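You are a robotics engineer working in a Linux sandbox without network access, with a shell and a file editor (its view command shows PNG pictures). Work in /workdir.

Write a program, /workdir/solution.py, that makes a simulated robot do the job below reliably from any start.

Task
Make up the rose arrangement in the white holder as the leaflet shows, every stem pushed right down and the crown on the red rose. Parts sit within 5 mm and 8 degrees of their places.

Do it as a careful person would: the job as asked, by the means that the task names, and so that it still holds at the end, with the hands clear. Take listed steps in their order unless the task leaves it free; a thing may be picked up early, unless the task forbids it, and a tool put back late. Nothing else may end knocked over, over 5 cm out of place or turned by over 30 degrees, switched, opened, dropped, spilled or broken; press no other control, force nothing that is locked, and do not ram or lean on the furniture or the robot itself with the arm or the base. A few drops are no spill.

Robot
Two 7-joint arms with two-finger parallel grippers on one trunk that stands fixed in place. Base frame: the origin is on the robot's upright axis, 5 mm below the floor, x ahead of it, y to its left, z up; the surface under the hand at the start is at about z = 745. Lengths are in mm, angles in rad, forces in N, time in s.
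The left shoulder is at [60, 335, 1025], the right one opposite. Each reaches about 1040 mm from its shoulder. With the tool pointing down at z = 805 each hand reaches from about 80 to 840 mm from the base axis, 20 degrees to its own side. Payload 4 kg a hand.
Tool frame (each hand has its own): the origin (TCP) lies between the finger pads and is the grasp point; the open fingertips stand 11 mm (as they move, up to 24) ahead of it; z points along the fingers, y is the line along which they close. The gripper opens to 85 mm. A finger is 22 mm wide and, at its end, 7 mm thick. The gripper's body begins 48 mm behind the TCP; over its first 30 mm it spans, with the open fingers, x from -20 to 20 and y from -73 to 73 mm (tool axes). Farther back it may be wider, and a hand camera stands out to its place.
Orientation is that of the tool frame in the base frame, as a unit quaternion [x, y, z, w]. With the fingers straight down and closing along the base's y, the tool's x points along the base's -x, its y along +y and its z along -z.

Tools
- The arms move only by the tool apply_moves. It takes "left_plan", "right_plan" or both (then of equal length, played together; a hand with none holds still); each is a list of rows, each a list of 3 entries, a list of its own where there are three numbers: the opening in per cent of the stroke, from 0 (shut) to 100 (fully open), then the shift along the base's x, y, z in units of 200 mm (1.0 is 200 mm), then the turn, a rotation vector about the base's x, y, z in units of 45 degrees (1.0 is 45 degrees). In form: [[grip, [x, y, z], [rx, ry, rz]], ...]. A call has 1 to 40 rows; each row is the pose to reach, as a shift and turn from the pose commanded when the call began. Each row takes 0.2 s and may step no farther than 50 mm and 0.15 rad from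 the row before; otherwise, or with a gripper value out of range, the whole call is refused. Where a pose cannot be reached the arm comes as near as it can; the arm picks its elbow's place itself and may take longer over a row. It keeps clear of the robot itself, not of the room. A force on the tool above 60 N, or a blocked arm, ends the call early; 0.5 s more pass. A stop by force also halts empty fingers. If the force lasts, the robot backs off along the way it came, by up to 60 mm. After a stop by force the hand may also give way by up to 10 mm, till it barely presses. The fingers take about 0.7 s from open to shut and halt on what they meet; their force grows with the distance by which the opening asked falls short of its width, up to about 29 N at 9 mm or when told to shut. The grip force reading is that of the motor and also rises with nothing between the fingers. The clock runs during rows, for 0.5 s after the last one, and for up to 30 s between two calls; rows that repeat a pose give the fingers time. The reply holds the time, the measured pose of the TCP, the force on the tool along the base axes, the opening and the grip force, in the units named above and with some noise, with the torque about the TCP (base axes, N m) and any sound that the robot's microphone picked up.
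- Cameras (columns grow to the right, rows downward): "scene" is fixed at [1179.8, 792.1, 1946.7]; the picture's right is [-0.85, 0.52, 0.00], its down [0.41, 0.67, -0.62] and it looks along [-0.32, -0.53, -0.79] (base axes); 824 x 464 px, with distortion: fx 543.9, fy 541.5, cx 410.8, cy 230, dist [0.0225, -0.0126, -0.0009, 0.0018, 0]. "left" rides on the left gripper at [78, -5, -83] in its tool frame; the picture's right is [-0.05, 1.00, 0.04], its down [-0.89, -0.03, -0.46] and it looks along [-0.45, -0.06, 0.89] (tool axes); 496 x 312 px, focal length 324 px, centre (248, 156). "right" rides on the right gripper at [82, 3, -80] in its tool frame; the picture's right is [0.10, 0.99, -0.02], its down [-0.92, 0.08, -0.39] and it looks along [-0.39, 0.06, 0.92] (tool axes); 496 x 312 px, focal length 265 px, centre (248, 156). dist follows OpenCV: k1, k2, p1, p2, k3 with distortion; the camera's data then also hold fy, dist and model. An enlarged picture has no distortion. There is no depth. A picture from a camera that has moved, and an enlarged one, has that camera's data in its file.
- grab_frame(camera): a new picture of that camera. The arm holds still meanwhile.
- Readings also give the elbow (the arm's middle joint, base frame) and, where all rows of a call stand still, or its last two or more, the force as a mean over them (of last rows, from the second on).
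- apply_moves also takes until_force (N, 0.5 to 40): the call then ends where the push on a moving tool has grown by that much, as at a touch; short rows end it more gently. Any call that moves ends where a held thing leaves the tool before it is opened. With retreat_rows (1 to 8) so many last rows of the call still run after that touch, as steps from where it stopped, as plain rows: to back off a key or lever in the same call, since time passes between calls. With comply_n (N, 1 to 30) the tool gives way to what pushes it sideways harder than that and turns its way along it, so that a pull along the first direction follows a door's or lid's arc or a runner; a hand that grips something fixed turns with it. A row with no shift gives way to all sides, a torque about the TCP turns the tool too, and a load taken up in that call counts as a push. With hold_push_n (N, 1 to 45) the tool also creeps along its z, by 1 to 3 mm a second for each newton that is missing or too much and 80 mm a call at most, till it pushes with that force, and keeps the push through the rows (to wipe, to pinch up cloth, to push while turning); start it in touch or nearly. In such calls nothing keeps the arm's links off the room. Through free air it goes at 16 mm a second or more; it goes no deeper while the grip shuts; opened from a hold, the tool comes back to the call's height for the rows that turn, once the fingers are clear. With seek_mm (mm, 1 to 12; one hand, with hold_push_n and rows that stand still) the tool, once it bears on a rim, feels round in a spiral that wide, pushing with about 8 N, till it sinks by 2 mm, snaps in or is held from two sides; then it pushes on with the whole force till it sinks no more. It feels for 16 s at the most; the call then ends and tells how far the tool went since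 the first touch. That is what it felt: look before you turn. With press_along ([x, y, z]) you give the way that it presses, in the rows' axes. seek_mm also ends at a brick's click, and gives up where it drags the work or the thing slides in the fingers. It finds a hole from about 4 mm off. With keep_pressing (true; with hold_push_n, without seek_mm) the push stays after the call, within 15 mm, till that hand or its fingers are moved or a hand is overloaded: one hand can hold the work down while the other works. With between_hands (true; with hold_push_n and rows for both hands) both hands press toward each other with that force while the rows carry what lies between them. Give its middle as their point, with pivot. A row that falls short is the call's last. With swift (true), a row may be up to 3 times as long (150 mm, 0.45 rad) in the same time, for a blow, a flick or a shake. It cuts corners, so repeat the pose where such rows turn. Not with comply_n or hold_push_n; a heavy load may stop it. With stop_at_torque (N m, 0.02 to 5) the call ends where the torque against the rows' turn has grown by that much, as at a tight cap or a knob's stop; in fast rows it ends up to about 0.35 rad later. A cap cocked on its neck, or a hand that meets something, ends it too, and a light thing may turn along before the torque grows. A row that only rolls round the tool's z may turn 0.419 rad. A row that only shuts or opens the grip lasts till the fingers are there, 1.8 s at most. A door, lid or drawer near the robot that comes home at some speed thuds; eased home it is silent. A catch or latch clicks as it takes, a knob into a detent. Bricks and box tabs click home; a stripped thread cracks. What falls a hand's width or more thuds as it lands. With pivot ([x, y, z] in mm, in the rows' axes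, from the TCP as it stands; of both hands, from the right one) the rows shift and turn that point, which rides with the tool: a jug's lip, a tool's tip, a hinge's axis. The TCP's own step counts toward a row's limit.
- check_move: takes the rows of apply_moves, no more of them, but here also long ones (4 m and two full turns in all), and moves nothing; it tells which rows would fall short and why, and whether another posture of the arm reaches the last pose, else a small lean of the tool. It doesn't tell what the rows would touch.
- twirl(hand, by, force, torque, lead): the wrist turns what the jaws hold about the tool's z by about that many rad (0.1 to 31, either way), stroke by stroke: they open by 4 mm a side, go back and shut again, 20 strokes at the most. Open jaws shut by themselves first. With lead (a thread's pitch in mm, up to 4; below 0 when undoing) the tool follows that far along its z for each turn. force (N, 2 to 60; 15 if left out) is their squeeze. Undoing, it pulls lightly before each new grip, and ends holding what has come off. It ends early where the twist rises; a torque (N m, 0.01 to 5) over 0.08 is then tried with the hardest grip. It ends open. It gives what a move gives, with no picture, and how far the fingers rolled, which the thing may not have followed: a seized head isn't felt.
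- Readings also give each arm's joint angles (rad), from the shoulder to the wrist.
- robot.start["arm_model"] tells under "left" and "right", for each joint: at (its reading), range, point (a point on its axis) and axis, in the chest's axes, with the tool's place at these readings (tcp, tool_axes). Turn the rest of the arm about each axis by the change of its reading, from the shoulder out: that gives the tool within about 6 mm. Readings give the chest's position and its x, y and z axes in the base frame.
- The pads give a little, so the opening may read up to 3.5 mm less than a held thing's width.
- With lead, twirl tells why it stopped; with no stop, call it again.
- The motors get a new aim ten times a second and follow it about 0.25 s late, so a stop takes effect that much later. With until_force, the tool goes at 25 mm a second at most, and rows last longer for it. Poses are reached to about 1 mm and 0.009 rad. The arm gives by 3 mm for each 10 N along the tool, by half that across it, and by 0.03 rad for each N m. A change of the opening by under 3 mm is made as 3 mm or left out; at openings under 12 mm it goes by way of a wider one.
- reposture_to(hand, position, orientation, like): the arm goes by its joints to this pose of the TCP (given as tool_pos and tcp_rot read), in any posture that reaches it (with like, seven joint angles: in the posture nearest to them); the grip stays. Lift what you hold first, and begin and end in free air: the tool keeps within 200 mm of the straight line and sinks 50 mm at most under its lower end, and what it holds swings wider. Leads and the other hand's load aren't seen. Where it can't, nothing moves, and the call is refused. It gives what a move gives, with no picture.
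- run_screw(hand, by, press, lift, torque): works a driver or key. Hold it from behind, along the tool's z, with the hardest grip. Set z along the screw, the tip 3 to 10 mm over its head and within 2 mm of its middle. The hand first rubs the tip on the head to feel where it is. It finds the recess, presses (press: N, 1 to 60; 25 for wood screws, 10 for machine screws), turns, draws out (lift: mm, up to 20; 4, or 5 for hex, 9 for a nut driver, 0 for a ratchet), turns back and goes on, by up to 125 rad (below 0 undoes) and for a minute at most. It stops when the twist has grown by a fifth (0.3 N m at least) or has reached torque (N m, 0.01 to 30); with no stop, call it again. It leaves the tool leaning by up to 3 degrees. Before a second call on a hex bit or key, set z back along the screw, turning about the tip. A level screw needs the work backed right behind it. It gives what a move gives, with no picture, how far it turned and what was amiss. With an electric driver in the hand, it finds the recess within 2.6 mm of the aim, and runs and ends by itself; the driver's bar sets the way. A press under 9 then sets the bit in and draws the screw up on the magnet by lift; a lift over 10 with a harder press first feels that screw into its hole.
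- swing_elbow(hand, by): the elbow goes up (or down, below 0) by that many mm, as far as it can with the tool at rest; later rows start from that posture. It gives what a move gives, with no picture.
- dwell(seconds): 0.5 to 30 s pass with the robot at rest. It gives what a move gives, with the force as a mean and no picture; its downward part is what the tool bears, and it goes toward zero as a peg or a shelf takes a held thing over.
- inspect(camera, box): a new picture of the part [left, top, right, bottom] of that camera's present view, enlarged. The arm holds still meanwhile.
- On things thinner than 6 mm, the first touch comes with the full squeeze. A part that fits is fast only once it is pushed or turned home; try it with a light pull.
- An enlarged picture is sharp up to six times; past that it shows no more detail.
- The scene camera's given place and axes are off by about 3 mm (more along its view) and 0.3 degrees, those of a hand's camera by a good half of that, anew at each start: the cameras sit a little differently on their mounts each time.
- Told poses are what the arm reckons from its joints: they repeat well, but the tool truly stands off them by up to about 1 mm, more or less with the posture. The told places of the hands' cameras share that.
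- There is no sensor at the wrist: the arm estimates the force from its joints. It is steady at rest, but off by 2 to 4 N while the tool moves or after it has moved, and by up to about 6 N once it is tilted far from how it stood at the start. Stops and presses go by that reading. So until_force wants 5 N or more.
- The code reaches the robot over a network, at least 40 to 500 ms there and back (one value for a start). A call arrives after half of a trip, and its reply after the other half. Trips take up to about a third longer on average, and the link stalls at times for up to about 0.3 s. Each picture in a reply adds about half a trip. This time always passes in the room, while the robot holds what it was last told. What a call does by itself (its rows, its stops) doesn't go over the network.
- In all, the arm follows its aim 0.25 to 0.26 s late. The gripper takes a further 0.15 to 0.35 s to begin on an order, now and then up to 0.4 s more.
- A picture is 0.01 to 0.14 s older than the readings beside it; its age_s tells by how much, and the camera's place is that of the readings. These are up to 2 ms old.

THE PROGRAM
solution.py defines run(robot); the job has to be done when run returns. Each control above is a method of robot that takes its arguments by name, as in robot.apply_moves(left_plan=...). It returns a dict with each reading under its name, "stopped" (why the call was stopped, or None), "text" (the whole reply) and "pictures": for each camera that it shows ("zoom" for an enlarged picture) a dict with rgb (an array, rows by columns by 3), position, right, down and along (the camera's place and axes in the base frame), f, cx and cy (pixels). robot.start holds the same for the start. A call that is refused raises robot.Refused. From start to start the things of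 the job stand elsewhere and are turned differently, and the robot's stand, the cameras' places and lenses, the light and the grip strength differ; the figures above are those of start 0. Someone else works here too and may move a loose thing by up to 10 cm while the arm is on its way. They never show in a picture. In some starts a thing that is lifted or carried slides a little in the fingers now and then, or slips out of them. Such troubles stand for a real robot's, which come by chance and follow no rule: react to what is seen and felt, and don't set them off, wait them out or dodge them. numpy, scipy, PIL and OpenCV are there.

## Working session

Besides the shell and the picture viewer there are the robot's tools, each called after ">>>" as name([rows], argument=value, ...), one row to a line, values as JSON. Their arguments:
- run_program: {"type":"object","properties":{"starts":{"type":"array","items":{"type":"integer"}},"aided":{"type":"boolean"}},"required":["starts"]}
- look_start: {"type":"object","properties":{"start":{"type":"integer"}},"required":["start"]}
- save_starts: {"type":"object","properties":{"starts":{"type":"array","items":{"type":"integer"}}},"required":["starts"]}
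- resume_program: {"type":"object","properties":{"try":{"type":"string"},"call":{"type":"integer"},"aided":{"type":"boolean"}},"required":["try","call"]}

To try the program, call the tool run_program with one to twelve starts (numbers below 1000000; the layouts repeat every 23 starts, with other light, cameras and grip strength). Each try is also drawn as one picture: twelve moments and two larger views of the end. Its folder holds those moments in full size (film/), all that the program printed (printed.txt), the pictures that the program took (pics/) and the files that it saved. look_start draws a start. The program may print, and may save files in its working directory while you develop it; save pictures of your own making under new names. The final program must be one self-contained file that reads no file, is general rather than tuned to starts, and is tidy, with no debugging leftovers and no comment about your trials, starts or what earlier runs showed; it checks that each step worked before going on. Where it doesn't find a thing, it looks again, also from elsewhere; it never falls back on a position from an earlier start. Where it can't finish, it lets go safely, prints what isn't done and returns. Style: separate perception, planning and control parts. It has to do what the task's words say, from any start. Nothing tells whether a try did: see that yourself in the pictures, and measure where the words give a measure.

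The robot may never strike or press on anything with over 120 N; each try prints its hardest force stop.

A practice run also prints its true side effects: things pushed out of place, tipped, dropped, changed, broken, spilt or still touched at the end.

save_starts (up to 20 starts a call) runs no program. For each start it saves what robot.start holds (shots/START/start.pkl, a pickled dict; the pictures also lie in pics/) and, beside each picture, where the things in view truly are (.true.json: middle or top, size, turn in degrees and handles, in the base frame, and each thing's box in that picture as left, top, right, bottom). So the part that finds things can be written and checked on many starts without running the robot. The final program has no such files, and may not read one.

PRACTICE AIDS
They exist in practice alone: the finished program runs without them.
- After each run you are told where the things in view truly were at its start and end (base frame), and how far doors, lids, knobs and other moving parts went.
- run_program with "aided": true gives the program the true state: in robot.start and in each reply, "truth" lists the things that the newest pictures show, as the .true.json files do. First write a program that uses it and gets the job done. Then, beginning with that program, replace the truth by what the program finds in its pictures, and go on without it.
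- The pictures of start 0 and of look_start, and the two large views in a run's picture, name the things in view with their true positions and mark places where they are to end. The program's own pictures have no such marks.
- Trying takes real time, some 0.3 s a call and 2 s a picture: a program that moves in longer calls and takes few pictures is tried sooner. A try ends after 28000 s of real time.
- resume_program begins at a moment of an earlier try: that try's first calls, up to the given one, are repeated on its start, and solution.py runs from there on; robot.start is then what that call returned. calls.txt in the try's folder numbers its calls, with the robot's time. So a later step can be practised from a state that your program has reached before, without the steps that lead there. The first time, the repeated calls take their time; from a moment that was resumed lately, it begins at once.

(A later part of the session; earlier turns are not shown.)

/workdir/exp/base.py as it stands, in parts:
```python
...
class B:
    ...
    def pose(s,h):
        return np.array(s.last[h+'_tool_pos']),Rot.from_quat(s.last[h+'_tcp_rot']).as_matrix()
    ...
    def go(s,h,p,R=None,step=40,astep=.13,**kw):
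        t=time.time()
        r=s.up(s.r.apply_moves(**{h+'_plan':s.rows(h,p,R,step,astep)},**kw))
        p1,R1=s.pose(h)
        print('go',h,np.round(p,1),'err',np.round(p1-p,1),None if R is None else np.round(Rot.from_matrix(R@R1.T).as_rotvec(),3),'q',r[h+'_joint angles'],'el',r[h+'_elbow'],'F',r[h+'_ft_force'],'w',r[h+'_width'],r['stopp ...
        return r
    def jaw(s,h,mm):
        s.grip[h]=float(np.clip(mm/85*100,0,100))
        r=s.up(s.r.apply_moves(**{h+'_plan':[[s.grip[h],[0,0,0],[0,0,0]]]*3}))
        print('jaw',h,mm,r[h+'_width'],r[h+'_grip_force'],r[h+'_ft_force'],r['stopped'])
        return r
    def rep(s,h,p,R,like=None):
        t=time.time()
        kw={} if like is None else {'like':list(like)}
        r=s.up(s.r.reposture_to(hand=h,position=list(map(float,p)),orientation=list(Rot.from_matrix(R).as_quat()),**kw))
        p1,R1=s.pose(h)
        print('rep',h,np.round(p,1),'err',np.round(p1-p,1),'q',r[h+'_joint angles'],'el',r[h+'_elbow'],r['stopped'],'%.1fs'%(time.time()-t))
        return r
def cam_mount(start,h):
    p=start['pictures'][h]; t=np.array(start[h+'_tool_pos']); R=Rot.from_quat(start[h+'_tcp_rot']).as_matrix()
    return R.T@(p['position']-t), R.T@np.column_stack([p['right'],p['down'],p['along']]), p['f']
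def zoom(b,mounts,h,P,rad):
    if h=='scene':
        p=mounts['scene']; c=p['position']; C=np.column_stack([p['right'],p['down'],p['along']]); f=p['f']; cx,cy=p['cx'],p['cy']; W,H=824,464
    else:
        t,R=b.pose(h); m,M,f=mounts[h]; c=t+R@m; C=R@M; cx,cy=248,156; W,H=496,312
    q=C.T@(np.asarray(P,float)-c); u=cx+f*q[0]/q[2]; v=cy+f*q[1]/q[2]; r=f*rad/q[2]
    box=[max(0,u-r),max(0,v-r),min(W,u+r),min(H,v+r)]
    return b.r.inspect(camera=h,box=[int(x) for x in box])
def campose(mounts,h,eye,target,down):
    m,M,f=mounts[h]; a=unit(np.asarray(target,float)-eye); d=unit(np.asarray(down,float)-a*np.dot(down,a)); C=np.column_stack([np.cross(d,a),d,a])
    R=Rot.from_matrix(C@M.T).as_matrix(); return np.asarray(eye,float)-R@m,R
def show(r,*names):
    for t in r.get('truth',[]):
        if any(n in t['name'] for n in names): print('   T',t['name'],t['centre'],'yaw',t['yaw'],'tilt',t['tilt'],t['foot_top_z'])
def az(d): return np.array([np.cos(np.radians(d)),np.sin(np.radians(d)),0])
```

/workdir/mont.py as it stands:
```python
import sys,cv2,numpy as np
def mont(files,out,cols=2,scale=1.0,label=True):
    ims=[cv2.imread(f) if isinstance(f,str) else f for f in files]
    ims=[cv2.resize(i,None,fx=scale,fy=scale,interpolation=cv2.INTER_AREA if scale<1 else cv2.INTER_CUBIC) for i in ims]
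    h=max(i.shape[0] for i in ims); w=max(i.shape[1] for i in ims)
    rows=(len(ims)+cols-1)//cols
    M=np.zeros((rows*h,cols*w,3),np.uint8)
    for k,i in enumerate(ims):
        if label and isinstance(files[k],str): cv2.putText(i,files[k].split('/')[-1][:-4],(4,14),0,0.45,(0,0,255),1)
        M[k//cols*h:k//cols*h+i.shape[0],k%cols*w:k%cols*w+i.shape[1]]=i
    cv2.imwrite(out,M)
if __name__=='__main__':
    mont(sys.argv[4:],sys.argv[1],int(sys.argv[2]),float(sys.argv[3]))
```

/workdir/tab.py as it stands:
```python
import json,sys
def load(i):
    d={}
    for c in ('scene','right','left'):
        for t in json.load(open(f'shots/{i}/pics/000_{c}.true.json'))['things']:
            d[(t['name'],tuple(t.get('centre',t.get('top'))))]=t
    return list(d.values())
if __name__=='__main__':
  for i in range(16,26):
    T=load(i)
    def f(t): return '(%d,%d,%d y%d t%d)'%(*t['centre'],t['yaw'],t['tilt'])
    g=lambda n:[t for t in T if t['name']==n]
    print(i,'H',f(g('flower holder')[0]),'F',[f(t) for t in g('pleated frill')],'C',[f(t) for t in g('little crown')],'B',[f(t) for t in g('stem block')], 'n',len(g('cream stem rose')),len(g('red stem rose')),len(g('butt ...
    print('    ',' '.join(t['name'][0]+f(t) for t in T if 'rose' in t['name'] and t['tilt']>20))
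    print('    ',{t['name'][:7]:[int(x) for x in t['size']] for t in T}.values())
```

View /workdir/viz/a.png

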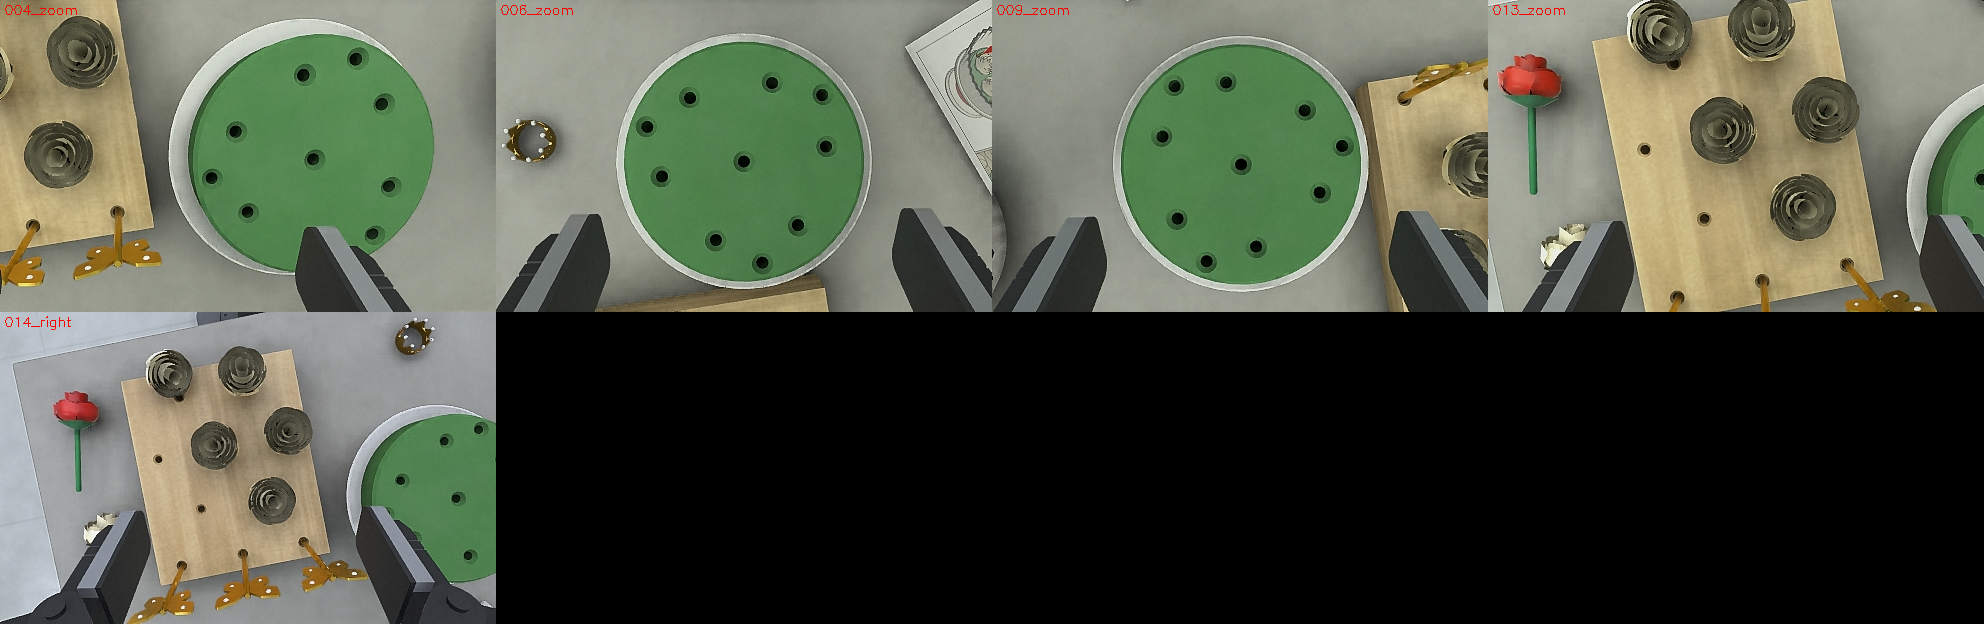

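```bash
cd /workdir; mkdir -p src; cat > src/00_head.py <<'E'
import cv2
import numpy as np
from scipy import ndimage
from scipy.optimize import least_squares, minimize
from scipy.spatial.transform import Rotation

HANDS = ("left", "right")
UP = np.array([0.0, 0.0, 1.0])


def unit(v):
    v = np.asarray(v, float)
    return v / np.maximum(np.linalg.norm(v, axis=-1, keepdims=True), 1e-12)


def norm(v):
    return np.linalg.norm(v, axis=-1)


def dot(a, b):
    return np.sum(a * b, axis=-1)


def across(v, axis):
    """The part of v that is square to a unit axis."""
    return v - dot(v, axis)[..., None] * axis


def heading(angle):
    """Level unit vector(s) at an angle from the base's x."""
    angle = np.asarray(angle, float)
    return np.stack([np.cos(angle), np.sin(angle), np.zeros_like(angle)], axis=-1)


def bearing(v):
    return np.arctan2(v[..., 1], v[..., 0])


def wrap(angle, period=2 * np.pi):
    return (angle + period / 2) % period - period / 2


def angle_between(a, b):
    return np.arccos(np.clip(dot(unit(a), unit(b)), -1, 1))


def turn(rotvec):
    """Rotation matrices of rotation vectors, in any array shape."""
    rotvec = np.asarray(rotvec, float)
    return Rotation.from_rotvec(rotvec.reshape(-1, 3)).as_matrix().reshape(rotvec.shape + (3,))


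def turn_between(start, end):
    """Rotation vector, in base axes, that takes one orientation to another."""
    return Rotation.from_matrix(end @ np.swapaxes(start, -1, -2)).as_rotvec()


def axes_from(z, x=None):
    """Right-handed axes (as columns) with this z, and an x as near as can be to the given one."""
    z = unit(z)
    if x is None:
        x = np.eye(3)[np.argmin(np.abs(z), axis=-1)]
    x = unit(across(np.asarray(x, float), z))
    z = np.broadcast_to(z, x.shape)
    return np.stack([x, np.cross(z, x), z], axis=-1)


class Pose:
    """A rigid placement, or an array of them: position p and axes r (as columns)."""

    def __init__(self, p, r):
        self.p, self.r = np.asarray(p, float), np.asarray(r, float)

    def __matmul__(self, other):
        return Pose(self.p + (self.r @ other.p[..., None])[..., 0], self.r @ other.r)

    def __getitem__(self, index):
        return Pose(self.p[index], self.r[index])

    def inverse(self):
        back = np.swapaxes(self.r, -1, -2)
        return Pose(-(back @ self.p[..., None])[..., 0], back)

    def shifted(self, by):
        p = self.p + by
        return Pose(p, np.broadcast_to(self.r, p.shape + (3,)))

    def place(self, points):
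        """Local points (n, 3) in the outer frame."""
        return np.asarray(points, float) @ np.swapaxes(self.r, -1, -2) + self.p[..., None, :]

    def point(self, *xyz):
        return self.p + self.r @ np.array(xyz, float)

    def local(self, points):
        return (points - self.p) @ self.r

    x = property(lambda self: self.r[..., 0])
    y = property(lambda self: self.r[..., 1])
    z = property(lambda self: self.r[..., 2])
E
cat > src/40_kin.py <<'E'


class Kinematics:
    """One arm as a ball shoulder, a hinged elbow and a ball wrist."""

    SWIVELS = np.radians([0, -20, 20, -40, 40, -60, 60, -80, 80])

    def __init__(self, model, chest):
        points = np.array(model["point"] + [model["tcp"]], float)
        axes = unit(np.array(model["axis"], float))
        tool = np.array(model["tool_axes"], float).T
        for j, reading in enumerate(model["at"]):
            back = turn(-reading * axes[j])
            points[j + 1:] = (points[j + 1:] - points[j]) @ back.T + points[j]
            axes[j + 1:] = axes[j + 1:] @ back.T
            tool = back @ tool
        frame = axes_from(points[7] - points[5], np.cross(axes[1], points[7] - points[5]))
        self.signs = np.sign([axes[j] @ frame[:, 2 - j % 2] for j in range(7)])
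        heights = (points - points[0]) @ frame[:, 2]
        self.upper, self.fore, self.hand = np.diff(heights[[1, 3, 5, 7]])
        self.shoulder = chest.point(*(points[0] + heights[1] * frame[:, 2]))
        self.frame = chest.r @ frame
        self.tool = frame.T @ tool
        self.limits = np.array(model["range"], float)
        self.side = np.sign(self.shoulder[1])

    @staticmethod
    def _euler(r):
        """z-y-z angles of rotation matrices, the middle one positive."""
        first = np.arctan2(r[..., 1, 2], r[..., 0, 2])
        last = np.arctan2(r[..., 2, 1], -r[..., 2, 0])
        return first, np.arccos(np.clip(r[..., 2, 2], -1, 1)), last

    def forward(self, joints):
        """Tool pose, elbow and wrist for joint angles (..., 7)."""
        angles = np.asarray(joints, float) * self.signs
        r, frames = self.frame, []
        for j in range(7):
            r = r @ turn(angles[..., j, None] * np.eye(3)[2 - j % 2])
            frames.append(r)
        elbow = self.shoulder + self.upper * frames[1][..., 2]
        wrist = elbow + self.fore * frames[3][..., 2]
        return Pose(wrist + self.hand * r[..., 2], r @ self.tool), elbow, wrist

    def postures(self, pose):
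        """Joint angles (..., swivel, 7) for tool poses, and how awkward each is (inf: out of range)."""
        flange = pose.r @ self.tool.T
        span = pose.p - self.hand * flange[..., 2] - self.shoulder
        length = norm(span)[..., None]
        line = unit(span)[..., None, :]
        top = unit(across(UP, line))
        out = np.cos(self.SWIVELS)[:, None] * top + np.sin(self.SWIVELS)[:, None] * np.cross(top, line)
        lift = np.arccos(np.clip((self.upper ** 2 + length ** 2 - self.fore ** 2) / (2 * self.upper * length), -1, 1))
        bend = np.arccos(np.clip((length ** 2 - self.upper ** 2 - self.fore ** 2) / (2 * self.upper * self.fore), -1, 1))
        hinge = np.cross(out, line)

        def link(angle):
            z = np.cos(angle)[..., None] * line + np.sin(angle)[..., None] * out
            return np.stack([np.cross(hinge, z), hinge, z], axis=-1)

        shoulder = self._euler(self.frame.T @ link(lift))
        wrist = self._euler(np.swapaxes(link(lift - bend), -1, -2) @ flange[..., None, :, :])
        behind = np.abs(shoulder[2]) > np.pi / 2 + 0.4
        shoulder = (wrap(shoulder[0] + np.pi * behind), np.where(behind, -1, 1) * shoulder[1],
                    wrap(shoulder[2] + np.pi * behind))
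        joints = np.stack([*shoulder, bend + 0 * wrist[0], *wrist], axis=-1) * self.signs
        room = np.minimum(joints - self.limits[:, 0], self.limits[:, 1] - joints)
        room[..., 3] = np.minimum(room[..., 3], joints[..., 3] - 0.25)
        room[..., 5] = np.minimum(room[..., 5], np.abs(joints[..., 5]) - 0.1)
        inward = np.maximum(0, -self.side * self.SWIVELS)
        cost = 0.5 * self.SWIVELS ** 2 + inward ** 2 + 6 * np.sum(np.maximum(0, 0.5 - room) ** 2, axis=-1)
        elbow = self.shoulder + self.upper * link(lift)[..., 2]
        return joints, np.where((room.min(axis=-1) > 0.1) & (norm(elbow[..., :2]) > 170), cost, np.inf)
E
cat > t_kin.py <<'E'
exec(open('src/00_head.py').read()+open('src/40_kin.py').read())
import pickle
np.set_printoptions(precision=3,suppress=True,linewidth=150)
for i in (0,1,4,9):
    s=pickle.load(open(f'shots/{i}/start.pkl','rb'))
    ch=Pose(s['chest position'],np.array(s['chest axes']).T)
    for h in HANDS:
        k=Kinematics(s['arm_model'][h],ch); P,e,w=k.forward(s[h+'_joint angles'])
        T=Pose(s[h+'_tool_pos'],Rotation.from_quat(s[h+'_tcp_rot']).as_matrix())
        print(k.signs,k.shoulder,round(k.upper),round(k.fore),round(k.hand),P.p-T.p,turn_between(P.r,T.r),e-s[h+'_elbow'])
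        q,c=k.postures(T); print('   ',np.abs(k.forward(q)[0].p-T.p).max(),np.abs(k.forward(q)[0].r-T.r).max(),q[0],s[h+'_joint angles'])
for i in range(26):
    s=pickle.load(open(f'shots/{i}/start.pkl','rb'))
    o=''
    for h in HANDS:
        T=Pose(s[h+'_tool_pos'],Rotation.from_quat(s[h+'_tcp_rot']).as_matrix()); p=s['pictures'][h]
        o+=f"{T.p.round().astype(int)} {T.local(p['position']).round().astype(int)} {(p['along']@T.r).round(2)} f{p['f']:.0f} {'dist' in p} {p['rgb'].shape[1]} | "
    print(i,o,s['pictures']['scene']['position'].round().astype(int),round(s['pictures']['scene']['f']))
E
python3 t_kin.py; cat runs/005_start0/calls.txt | head -8
```

```text
[-1.  1.  1.  1.  1.  1.  1.] [  59.879  329.884 1024.894] 421 314 310 [ 6.585 -0.794 -1.347] [ 0.001  0.001 -0.   ] [ 2.747 -7.293 -0.567]
    8.042704621402663e-05 3.049999772741785e-07 [ 0.386  0.188 -0.005  1.426  0.001  1.527  2.75 ] [-0.044, 0.23, -0.565, 1.412, 0.122, 1.534, 2.628]
[ 1.  1. -1.  1. -1.  1. -1.] [  60.082 -329.875 1024.895] 421 314 310 [11.262  0.182 -3.047] [-0.001 -0.001  0.001] [ 7.75   5.636 -1.273]
    4.025444673061429e-05 1.6999999674638389e-07 [ 0.355  0.158 -0.005  1.441  0.001  1.542  2.78 ] [-0.372, 0.276, -0.981, 1.419, 0.227, 1.567, 2.548]
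[-1.  1.  1.  1.  1.  1.  1.] [  59.935  330.001 1024.896] 421 314 310 [ 6.573 -0.609 -1.289] [ 0.001  0.002 -0.001] [ 3.38  -6.52  -0.516]
    0.000795969268438057 7.567644993433653e-06 [ 0.397  0.197 -0.005  1.349  0.002  1.6    2.744] [-0.028, 0.239, -0.572, 1.335, 0.129, 1.606, 2.618]
[ 1.  1. -1.  1. -1.  1. -1.] [  59.959 -329.88  1024.899] 421 314 310 [ 9.794  0.777 -4.09 ] [-0.     0.001  0.001] [ 5.606  6.23  -2.206]
    6.33126301181619e-05 1.9302614202576507e-06 [ 0.252  0.356 -0.001  1.453  0.     1.333  2.892] [-0.3, 0.492, -0.883, 1.431, 0.38, 1.395, 2.553]
[-1.  1.  1.  1.  1.  1.  1.] [  60.133  329.962 1024.798] 421 314 310 [-6.875  0.063  1.48 ] [ 0.    -0.    -0.002] [-3.188 -6.091  0.937]
    2.0119081455050036e-05 7.432701983402159e-08 [-0.45   0.161 -0.002  1.399  0.     1.581 -2.694] [-0.03, 0.164, 0.524, 1.412, -0.082, 1.587, -2.597]
[ 1.  1. -1.  1. -1.  1. -1.] [  60.124 -329.881 1024.795] 421 314 310 [ 0.383 -1.429  0.354] [-0.001 -0.002  0.   ] [-4.863  3.416  0.368]
    0.00011458159724497818 3.6999990804531535e-07 [ 0.914  0.48  -0.001  1.201  0.001  1.461  2.227] [0.935, 0.478, 0.042, 1.203, -0.021, 1.461, 2.246]
[-1.  1.  1.  1.  1.  1.  1.] [  60.116  329.918 1024.696] 421 314 310 [ 7.781 -0.248 -3.705] [ 0.001 -0.001 -0.001] [ 4.958 -6.236 -2.147]
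    7.7390714068315e-06 2.5000000736241645e-08 [ 0.259  0.353 -0.002  1.385  0.001  1.404  2.88 ] [-0.202, 0.443, -0.728, 1.367, 0.291, 1.44, 2.625]
[ 1.  1. -1.  1. -1.  1. -1.] [  60.109 -329.964 1024.698] 421 314 310 [ 8.811 -0.643 -2.012] [-0.001 -0.     0.001] [ 5.924  6.251 -0.995]
    0.0001376881780288386 7.12720342161561e-07 [ 0.306  0.11  -0.002  1.479  0.     1.552  2.833] [-0.297, 0.164, -0.724, 1.463, 0.108, 1.555, 2.719]
0 [ 423  180 1115] [ 77  -6 -83] [-0.46 -0.06  0.89] f324 False 496 | [ 416 -196 1122] [ 82   3 -81] [-0.39  0.06  0.92] f265 False 496 |  [1180  792 1947] 544
1 [ 424  176 1136] [ 81  -7 -86] [-0.4   0.01  0.92] f326 False 496 | [ 498 -217 1036] [ 76   0 -82] [-0.5  -0.    0.87] f294 False 496 |  [-574  440 1741] 639
2 [ 484  400 1051] [ 74   0 -84] [-0.36 -0.06  0.93] f263 False 496 | [ 455  -62 1096] [ 78  -1 -84] [-0.43  0.03  0.9 ] f268 False 496 |  [ 630 1195 1923] 593
3 [ 340  513 1070] [ 80  -6 -86] [-0.41 -0.02  0.91] f311 False 496 | [ 376   25 1045] [ 83  -3 -85] [-0.44 -0.06  0.9 ] f269 False 496 |  [  64   49 1696] 497
4 [ 404  495 1134] [ 76   2 -86] [-0.44 -0.01  0.9 ] f264 False 496 | [ 370   72 1054] [ 75   0 -87] [-0.41 -0.06  0.91] f307 False 496 |  [  51 1201 1450] 532
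5 [ 429  165 1083] [ 80  -7 -85] [-0.41 -0.03  0.91] f297 False 496 | [ 421 -185 1130] [ 78   5 -84] [-0.46 -0.    0.89] f291 False 496 |  [ 148 -904 1637] 627
6 [ 463  361 1042] [ 82  -4 -86] [-0.49  0.04  0.87] f280 False 496 | [ 452  -85 1124] [ 84   0 -86] [-0.36  0.03  0.93] f305 False 496 |  [ -30  109 1669] 472
7 [ 420  186 1124] [ 74  -4 -85] [-0.39  0.01  0.92] f327 False 496 | [ 442 -128 1092] [ 76  -1 -87] [-0.5  -0.01  0.87] f264 False 496 |  [ 631  746 1721] 429
8 [ 499  564 1044] [ 83  -6 -85] [-0.43  0.02  0.9 ] f319 False 496 | [ 376   14 1035] [ 74  -3 -85] [-0.49 -0.    0.87] f297 False 496 |  [  59   26 1688] 447
9 [ 500  213 1058] [ 72  -3 -81] [-0.47 -0.01  0.88] f297 False 496 | [ 404 -220 1127] [ 81   0 -86] [-0.42  0.03  0.91] f318 False 496 |  [ 782  821 1984] 568
10 [ 464  592 1057] [ 76   4 -86] [-0.39  0.    0.92] f320 False 496 | [ 375   25 1066] [ 75   5 -82] [-0.4   0.04  0.92] f288 False 496 |  [   8   41 1712] 491
11 [ 538   72 1065] [ 77  -4 -87] [-0.42 -0.07  0.91] f312 False 496 | [ 464 -283 1058] [ 73  -2 -82] [-0.49 -0.06  0.87] f268 False 496 |  [ 935  655 1582] 459
12 [ 454  600 1069] [ 82   2 -86] [-0.44 -0.02  0.9 ] f311 False 496 | [ 376   32 1069] [ 79   3 -84] [-0.37 -0.01  0.93] f290 False 496 |  [-469 1500 1862] 633
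13 [ 401  482 1112] [ 73   0 -82] [-0.46  0.04  0.88] f272 False 496 | [ 375   33 1044] [ 81   6 -85] [-0.35 -0.04  0.94] f266 False 496 |  [  21 1202 1472] 457
14 [ 404  479 1115] [ 75   1 -82] [-0.44 -0.01  0.9 ] f303 False 496 | [ 371   63 1077] [ 81   2 -85] [-0.36  0.06  0.93] f286 False 496 |  [ -92 1878 1821] 627
15 [ 374   42 1058] [ 77  -7 -88] [-0.35 -0.06  0.93] f293 False 496 | [ 443 -443 1085] [ 76   4 -87] [-0.46 -0.04  0.89] f273 False 496 |  [ 517  625 1629] 507
16 [ 362  560 1109] [ 74   1 -82] [-0.35 -0.06  0.93] f302 False 496 | [ 520 -450 1074] [ 72   3 -81] [-0.5   0.03  0.87] f279 False 496 |  [ -46 -225 1893] 618
17 [ 459  291 1086] [ 84  -7 -87] [-0.5   0.03  0.86] f296 False 496 | [ 444 -122 1062] [ 78  -2 -88] [-0.5   0.02  0.87] f278 False 496 |  [ 498 1018 1408] 444
18 [ 455   69 1120] [ 75   1 -86] [-0.44  0.07  0.89] f308 False 496 | [ 393 -239 1134] [ 81  -4 -82] [-0.46 -0.    0.89] f278 False 496 |  [ 906  548 1676] 427
19 [ 519  159 1034] [ 81   4 -83] [-0.5   0.01  0.87] f323 False 496 | [ 423 -180 1106] [ 82  -6 -84] [-0.44 -0.05  0.9 ] f264 False 496 |  [ 183  867 1428] 481
20 [ 415  198 1108] [ 80  -5 -83] [-0.37 -0.05  0.93] f286 False 496 | [ 432 -154 1093] [ 76  -5 -81] [-0.5   0.06  0.86] f301 False 496 |  [ 577 1257 1644] 639
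21 [ 448  104 1095] [ 79  -1 -86] [-0.36 -0.    0.93] f317 False 496 | [ 470 -273 1054] [ 81  -1 -85] [-0.43  0.06  0.9 ] f268 False 496 |  [1032  552 1570] 427
22 [ 457  295 1051] [ 75  -5 -86] [-0.46  0.07  0.88] f279 False 496 | [ 436 -144 1114] [ 80  -2 -85] [-0.39  0.    0.92] f298 False 496 |  [  -24 -1640  2103] 646
23 [ 447  107 1048] [ 77  -5 -85] [-0.42 -0.05  0.9 ] f329 False 496 | [ 410 -208 1128] [ 77  -4 -87] [-0.5   0.03  0.87] f322 False 496 |  [ 927  573 1757] 387
24 [ 472  269 1090] [ 85  -4 -88] [-0.5   0.05  0.86] f325 False 496 | [ 414 -200 1113] [ 81  -1 -83] [-0.45 -0.03  0.89] f296 False 496 |  [ 619 -545 1640] 534
25 [ 451  406 1057] [ 73  -3 -83] [-0.41 -0.05  0.91] f271 False 496 | [ 452  -82 1086] [ 77   0 -87] [-0.36  0.06  0.93] f284 False 496 |  [ 497 1271 1839] 589
1 1.1 s apply_moves
2 1.2 s check_move
3 1.3 s check_move
4 13.5 s reposture_to
5 13.6 s grab_frame
6 15.7 s apply_moves
7 17.6 s apply_moves
8 17.8 s grab_frame
```

```bash
cd /workdir; cat > dev.py <<'E'
import json,cv2,numpy as np,glob,pickle,os
np.set_printoptions(precision=2,suppress=True,linewidth=170)
def loadpic(path):
    path=path[:-4] if path.endswith('.png') else path
    d=json.load(open(path+'.json')); d={k:(np.array(v) if isinstance(v,list) else v) for k,v in d.items()}
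    d['rgb']=cv2.imread(path+'.png')[:,:,::-1].copy(); return d
def onplane(p,uv,z):
    uv=np.atleast_2d(uv); r=p['along']+np.outer((uv[:,0]-p['cx'])/p['f'],p['right'])+np.outer((uv[:,1]-p['cy'])/p['f'],p['down'])
    return p['position']+r*((z-p['position'][2])/r[:,2])[:,None]
E
cat > t.py <<'E'
from dev import *
for n in ('004','006','009'):
    p=loadpic(f'runs/006_start1/pics/{n}_zoom'); g=p['rgb'][:,:,1]
    m=(g<45).astype(np.uint8); k,l,st,ce=cv2.connectedComponentsWithStats(m)
    ok=[i for i in range(1,k) if 60<st[i,4]<200 and st[i,2]<16 and st[i,3]<16]
    P=onplane(p,ce[ok]+.5,842.5); P=P[np.linalg.norm(P[:,:2]-[530,117],axis=1)<80]; c=P.mean(0); d=P-c
    o=np.argsort(np.linalg.norm(d,axis=1))
    print(c,np.linalg.norm(d,axis=1)[o],np.degrees(np.arctan2(d[:,1],d[:,0]))[o]+50, 2*np.sqrt(np.median(st[ok,4])/np.pi)/p['f']*(p['position'][2]-842))
p=loadpic('runs/006_start1/pics/014_right')
P=onplane(p,np.array([[158,147],[201,197],[181,254],[243,241],[303,229],[179,85],[121,69],[291,37],[330,240],[161,273]])+.5,779.5)
a=np.radians(-81);R=np.array([[np.cos(a),-np.sin(a)],[np.sin(a),np.cos(a)]])
print((P[:,:2]-[494,-99])@R/(184/180))
from tab import load
L=[]
for i in range(23):
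    T=load(i); b=[t for t in T if t['name']=='stem block']
    if not b: continue
    b=b[0]; a=np.radians(b['yaw']);R=np.array([[np.cos(a),-np.sin(a)],[np.sin(a),np.cos(a)]]); s=[t for t in T if t['name']=='flower holder'][0]['size'][0]/180
    for t in T:
        if t['tilt']<10 and ('rose' in t['name'] or 'butt' in t['name']): L.append([*((np.array(t['centre'][:2])-b['centre'][:2])@R/s),(t['centre'][2]-b['foot_top_z'][0])/s,'crb'.index(t['name'][0])])
L=np.array(L)
from scipy.cluster.hierarchy import fclusterdata
c=fclusterdata(L[:,:2],15,'distance')
for k in np.unique(c): print(L[c==k].mean(0),L[c==k].std(0),(c==k).sum())
S={}
for i in range(23):
    T=load(i); s=[t for t in T if t['name']=='flower holder'][0]['size'][0]/180
    for t in T: S.setdefault(t['name'],[]).append(np.array(t['size'])/s)
for k,v in S.items(): print(k,np.mean(v,0),np.std(v,0))
E
python3 t.py
```

```text
[525.83 115.26 842.5 ] [ 5.82 47.43 50.68 50.75 56.53 56.61 60.76 66.18 71.03] [  59.02 -119.66  -53.76  174.43    5.63  115.22  207.6   -24.48   87.97] 7.11990233549896
[529.01 113.96 842.5 ] [ 0.03 53.34 53.35 53.37 53.4  53.4  53.42 65.65 65.76 65.78] [  83.65   60.45 -119.57  120.37  -59.56    0.42  180.39   90.43  210.36  -29.59] 7.528920524322268
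[524.79 117.1  842.5 ] [ 0.11 53.21 53.31 53.34 53.34 53.35 53.35 65.52 65.71 65.71] [  71.84   60.44 -119.58  -59.54    0.48  120.44  180.42   90.43  -29.51  210.4 ] 7.447402912927593
[[  69.76  -19.11]
 [  34.12   43.37]
 [  67.47  100.66]
 [  -1.91   99.53]
 [ -69.07   99.06]
 [  34.45  -81.04]
 [  92.94 -109.76]
 [ -95.16 -109.56]
 [ -96.01  116.61]
 [  92.94  117.02]]
[ 35.7  -85.78  49.84   0.  ] [1.01 0.1  0.22 0.  ] 2
[-35.49  40.02  50.29   0.  ] [1.38 1.29 0.39 0.  ] 19
[34.88 39.56 50.25  0.  ] [1.1  1.19 0.43 0.  ] 16
[67.11 97.47 73.28  2.  ] [4.51 2.57 0.48 0.  ] 22
[-68.51  96.95  73.28   2.  ] [4.38 2.63 0.48 0.  ] 22
[-1.32 96.02 73.19  2.  ] [3.35 3.21 0.52 0.  ] 22
[-36.41 -85.97  50.29   0.  ] [0.95 1.66 0.47 0.  ] 7
[-70.57 -22.87  50.31   0.  ] [1.65 1.21 0.42 0.  ] 13
[  0.57 -22.63  50.27   0.  ] [1.59 1.24 0.4  0.  ] 21
[ 71.1  -22.03  62.37   1.  ] [1.57 2.3  0.3  0.  ] 10
flower holder [180.   180.    99.38] [0.   0.   0.26]
pleated frill [217.9  217.9   66.38] [0.37 0.37 0.21]
cream stem rose [44.55 44.55 89.06] [0.33 0.33 0.38]
red stem rose [ 44.55  44.55 113.66] [0.33 0.33 0.22]
butterfly pick [ 49.24   5.54 134.51] [0.3  0.36 0.45]
little crown [36.37 36.37 20.85] [0.29 0.29 0.33]
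stem block [189.58 227.47  37.89] [0.32 0.43 0.24]
```

```bash
cd /workdir; cat > exp/e3.py <<'E'
def run(robot):
    b=B(robot); M={h:cam_mount(robot.start,h) for h in('left','right')}; M['scene']=robot.start['pictures']['scene']
    T=robot.start['truth']; g=lambda n:[t for t in T if n in t['name']]
    ho=g('holder')[0]; s=ho['size'][0]/180; z0=ho['foot_top_z'][0]; H=np.array([*ho['centre'][:2],z0+99.4*s]); U=np.array([0,0,1.])
    fr=g('frill')[0]; F=np.array([*fr['centre'][:2],z0])
    zoom(b,M,'scene',H-50*U,100); zoom(b,M,'scene',F+33*U,120)
    b.go('right',[400,-300,1100])
    o=az(180); w=np.radians(21)
    zt=-np.cos(w)*U-np.sin(w)*o; R=frame(zt,az(90)); G=o*(105*s)+66*s*U+8*zt
    b.jaw('left',35); b.go('left',F+G-60*zt,R); robot.grab_frame(camera='left'); b.go('left',F+G,R,step=15); robot.grab_frame(camera='left'); b.jaw('left',0)
    show(robot.grab_frame(camera='left'),'frill')
    b.go('left',F+G+125*U,R,step=15); show(zoom(b,M,'scene',F+160*U,130),'frill')
    b.go('left',H+G+20*U,R,step=25); show(robot.grab_frame(camera='left'),'frill')
    b.go('left',H+G-45*U,R,step=4,until_force=6); show(zoom(b,M,'scene',H,130),'frill','holder')
    b.jaw('left',25); b.go('left',b.pose('left')[0]-60*zt,R,step=15); show(zoom(b,M,'scene',H,130),'frill','holder')
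    b.go('left',[400,400,1100],R)
    S=np.array([380,-40,1000.])
    p,R=campose(M,'left',S+[0,400,30],S,[0,0,-1]); b.rep('left',p,R)
    def carry(t,hole,L,grip,R1,R2,w,shut,pics):
        c=np.array(t['centre']); top=t['foot_top_z'][1]-1
        b.jaw('right',w); b.go('right',[c[0],c[1],1030],R1); b.go('right',[c[0],c[1],top+40],R1); b.go('right',[c[0],c[1],top-grip],R1,step=15); b.jaw('right',shut)
        b.go('right',[c[0],c[1],1030],R1,step=15); r=robot.grab_frame(camera='right')
        if pics:
            for a in (90,180):
                b.go('right',S+[0,0,L/2-grip],frame([0,0,-1],az(a))); r=zoom(b,M,'left',S,L*.6); show({'truth':[q for q in r['truth'] if q['centre'][2]>900]},'')
        b.go('right',[hole[0],hole[1],1040],R2)
        b.go('right',hole+(L-grip+10)*U,R2); r=robot.grab_frame(camera='right'); show({'truth':[q for q in r['truth'] if q['centre'][2]>850]},''); print('hole',hole)
        b.go('right',hole+(L-grip-45)*U,R2,step=3,until_force=6); print('depth',hole[2]+L-grip-b.pose('right')[0][2])
        b.go('right',hole+(L-grip-45)*U,R2,step=1,until_force=8); print('depth',hole[2]+L-grip-b.pose('right')[0][2])
        b.jaw('right',w); b.go('right',[hole[0],hole[1],1040],R2,step=15); r=robot.grab_frame(camera='right'); show({'truth':[q for q in r['truth'] if q['centre'][2]>830]},'')
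    y=ho['yaw']
    def near(a,ref=90): return (a-ref+90)%180-90+ref
    D=lambda a:frame([0,0,-1],az(near(a,100)))
    ro=[t for t in g('cream') if t['tilt']<10]
    carry(ro[0],H+52.2*s*az(y),89*s,18,D(180),D(y+90),58,0,True)
    carry(g('red')[0],H,113.7*s,18,D(180),D(y),58,0,False)
    bu=g('butt')
    carry(bu[0],H+64.3*s*az(y+90),134.5*s,6,D(bu[0]['yaw']+90),D(y+90),64,44,True)
    carry(bu[1],H+64.3*s*az(y+210),134.5*s,6,D(bu[0]['yaw']),D(y+210+90),25,0,False)
    b.go('right',[400,-300,1100])
    c=np.array(g('crown')[0]['centre']); R=D(y+30+90)
    b.rep('left',c+250*U,R); b.jaw('left',55); b.go('left',c+60*U,R); b.go('left',[c[0],c[1],z0+26],R,step=10); b.jaw('left',0); show(robot.grab_frame(camera='left'),'crown')
    b.go('left',[c[0],c[1],1020],R); b.go('left',[H[0],H[1],1020],R); r=robot.grab_frame(camera='left'); show(r,'crown','red')
    b.go('left',[H[0],H[1],960],R,step=10)
    b.go('left',[H[0],H[1],910],R,step=2,until_force=5); show(zoom(b,M,'scene',H+80*U,50),'crown','red')
    b.jaw('left',50); b.go('left',[H[0],H[1],1020],R,step=10); b.go('left',[400,400,1100]);  show(zoom(b,M,'scene',H+80*U,50),'crown','red'); zoom(b,M,'scene',H,130)
E
cat exp/base.py exp/e3.py > solution.py
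```

```text
(no output)
```

>>> run_program(starts=[5], aided=true)

```text
start 5: the program crashed; ended at 26 s after 21 calls; force stops 0; side effects: none; picture: runs/007_start5/film.png
truly, at the start (base frame, mm): flower holder middle [526.0, 107.0, 794.0], turned -93.0 degrees; pleated frill middle [446.0, 352.0, 778.0], turned 8.0 degrees; cream stem rose middle [343.0, 54.0, 767.0], turned -98.0 degrees; cream stem rose middle [423.0, -167.0, 767.0], turned -14.0 degrees; cream stem rose middle [559.0, -73.0, 795.0], turned -133.0 degrees; cream stem rose middle [549.0, -143.0, 795.0], turned -135.0 degrees; cream stem rose middle [615.0, -115.0, 795.0], turned -165.0 degrees; cream stem rose middle [609.0, -185.0, 795.0], turned 21.0 degrees; red stem rose middle [541.0, -212.0, 807.0], turned -57.0 degrees; butterfly pick middle [675.0, -96.0, 817.0], turned -96.0 degrees; butterfly pick middle [662.0, -156.0, 817.0], turned -96.0 degrees; butterfly pick middle [661.0, -228.0, 817.0], turned -96.0 degrees; little crown middle [364.0, 193.0, 756.0], turned 33.0 degrees; stem block middle [573.0, -147.0, 764.0], turned -96.0 degrees
truly, at the end (base frame, mm): flower holder middle [529.0, 107.0, 794.0], turned -93.0 degrees; pleated frill middle [446.0, 352.0, 778.0], turned 8.0 degrees; cream stem rose middle [343.0, 54.0, 767.0], turned -98.0 degrees; cream stem rose middle [423.0, -167.0, 767.0], turned -14.0 degrees; cream stem rose middle [559.0, -73.0, 795.0], turned -133.0 degrees; cream stem rose middle [549.0, -143.0, 795.0], turned -135.0 degrees; cream stem rose middle [615.0, -115.0, 795.0], turned -165.0 degrees; cream stem rose middle [609.0, -185.0, 795.0], turned 21.0 degrees; red stem rose middle [541.0, -212.0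, 807.0], turned -57.0 degrees; butterfly pick middle [675.0, -96.0, 817.0], turned -96.0 degrees; butterfly pick middle [662.0, -156.0, 817.0], turned -96.0 degrees; butterfly pick middle [661.0, -228.0, 817.0], turned -96.0 degrees; little crown middle [364.0, 193.0, 756.0], turned 33.0 degrees; stem block middle [573.0, -147.0, 764.0], turned -96.0 degrees
 F [0.8, -0.8, 0.4] w 35.5 None 0.5s
jaw left 0 0.0 41.9 [0.3, -1.1, 0.5] None
   T pleated frill [446.0, 352.0, 778.0] yaw 8.0 tilt 0 [746.0, 810.0]
go left [346.2 352.  928.1] err [-0.9 -0.2  0.5] [ 0.002 -0.004 -0.004] q [-0.932, 1.241, -2.304, 2.452, 1.157, 1.765, 3.061] el [282.9, 658.1, 1165.1] F [0.4, -2.3, -0.4] w 0.0 None 1.0s
   T pleated frill [446.0, 352.0, 778.0] yaw 8.0 tilt 0 [746.0, 810.0]
go left [426.2 107.  920.3] err [-0.  -0.4 -0.7] [-0.003  0.001  0.002] q [-0.152, 1.11, -1.768, 2.044, 1.417, 1.655, 2.794] el [428.1, 399.0, 1218.2] F [0.0, -0.4, 1.8] w 0.0 None 1.7s
   T pleated frill [446.0, 352.0, 778.0] yaw 8.0 tilt 0 [746.0, 810.0]
go left [426.2 107.  855.3] err [0.1 0.9 0.3] [-0.001  0.001  0.003] q [-0.124, 1.216, -1.651, 2.133, 1.562, 1.607, 2.698] el [448.2, 391.0, 1175.9] F [-0.3, -0.8, 0.5] w 0.0 None 2.6s
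   T flower holder [526.0, 107.0, 794.0] yaw -93.0 tilt 0 [746.0, 843.0]
   T pleated frill [446.0, 352.0, 778.0] yaw 8.0 tilt 0 [746.0, 810.0]
jaw left 25 24.8 0.1 [-0.4, -1.0, 0.4] None
go left [404.9 107.9 911.8] err [ 0.3 -0.5  0.7] [-0.     0.     0.001] q [-0.129, 1.101, -1.768, 2.105, 1.405, 1.646, 2.712] el [427.9, 391.1, 1221.1] F [-0.3, -1.8, -0.3] w 24.8 None 0.7s
   T flower holder [529.0, 107.0, 794.0] yaw -93.0 tilt 0 [746.0, 843.0]
   T pleated frill [446.0, 352.0, 778.0] yaw 8.0 tilt 0 [746.0, 810.0]
go left [ 400  400 1100] err [   0.6 -106.8  -69. ] [0.004 0.002 0.001] q [-0.621, 1.185, -2.405, 2.089, 1.155, 2.049, 3.067] el [365.8, 570.0, 1186.9] F [-0.3, -0.7, 0.8] w 24.8 None 1.0s
Traceback (most recent call last):
  File "solution.py", line 72, in run
    p,R=campose(M,'left',S+[0,400,30],S,[0,0,-1]); b.rep('left',p,R)
                                                   ~~~~~^^^^^^^^^^^^
  File "solution.py", line 33, in rep
    r=s.up(s.r.reposture_to(hand=h,position=list(map(float,p)),orientation=list(Rot.from_matrix(R).as_quat()),**kw))
           ~~~~~~~~~~~~~~~~^^^^^^^^^^^^^^^^^^^^^^^^^^^^^^^^^^^^^^^^^^^^^^^^^^^^^^^^^^^^^^^^^^^^^^^^^^^^^^^^^^^^^^^^
Refused: it found no way there; nothing moved
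```

```bash
cd /workdir; D=$(ls -d runs/*|tail -1); cut -c1-300 $D/printed.txt | sed 's/ q \[[^]]*\] el \[[^]]*\]//' | grep -v '^go.*None [0-9.]*s$' ; python3 mont.py viz/a.png 4 1 $(ls $D/pics/*.png | grep -v 000_ | while read f; do python3 -c "import cv2,sys; sys.exit(cv2.imread('$f').shape[1]!=496)" && echo $f; done); python3 mont.py viz/b.png 3 .75 $(ls $D/pics/*.png | grep -v 000_ | while read f; do python3 -c "import cv2,sys; sys.exit(cv2.imread('$f').shape[1]==496)" && echo $f; done)
```

```text
jaw left 35 35.5 0.1 [-0.2, 0.1, -0.1] None
jaw left 0 0.0 41.9 [0.3, -1.1, 0.5] None
   T pleated frill [446.0, 352.0, 778.0] yaw 8.0 tilt 0 [746.0, 810.0]
   T pleated frill [446.0, 352.0, 778.0] yaw 8.0 tilt 0 [746.0, 810.0]
   T pleated frill [446.0, 352.0, 778.0] yaw 8.0 tilt 0 [746.0, 810.0]
   T flower holder [526.0, 107.0, 794.0] yaw -93.0 tilt 0 [746.0, 843.0]
   T pleated frill [446.0, 352.0, 778.0] yaw 8.0 tilt 0 [746.0, 810.0]
jaw left 25 24.8 0.1 [-0.4, -1.0, 0.4] None
   T flower holder [529.0, 107.0, 794.0] yaw -93.0 tilt 0 [746.0, 843.0]
   T pleated frill [446.0, 352.0, 778.0] yaw 8.0 tilt 0 [746.0, 810.0]
Traceback (most recent call last):
  File "solution.py", line 72, in run
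    p,R=campose(M,'left',S+[0,400,30],S,[0,0,-1]); b.rep('left',p,R)
                                                   ~~~~~^^^^^^^^^^^^
  File "solution.py", line 33, in rep
    r=s.up(s.r.reposture_to(hand=h,position=list(map(float,p)),orientation=list(Rot.from_matrix(R).as_quat()),**kw))
           ~~~~~~~~~~~~~~~~^^^^^^^^^^^^^^^^^^^^^^^^^^^^^^^^^^^^^^^^^^^^^^^^^^^^^^^^^^^^^^^^^^^^^^^^^^^^^^^^^^^^^^^^
Refused: it found no way there; nothing moved
```

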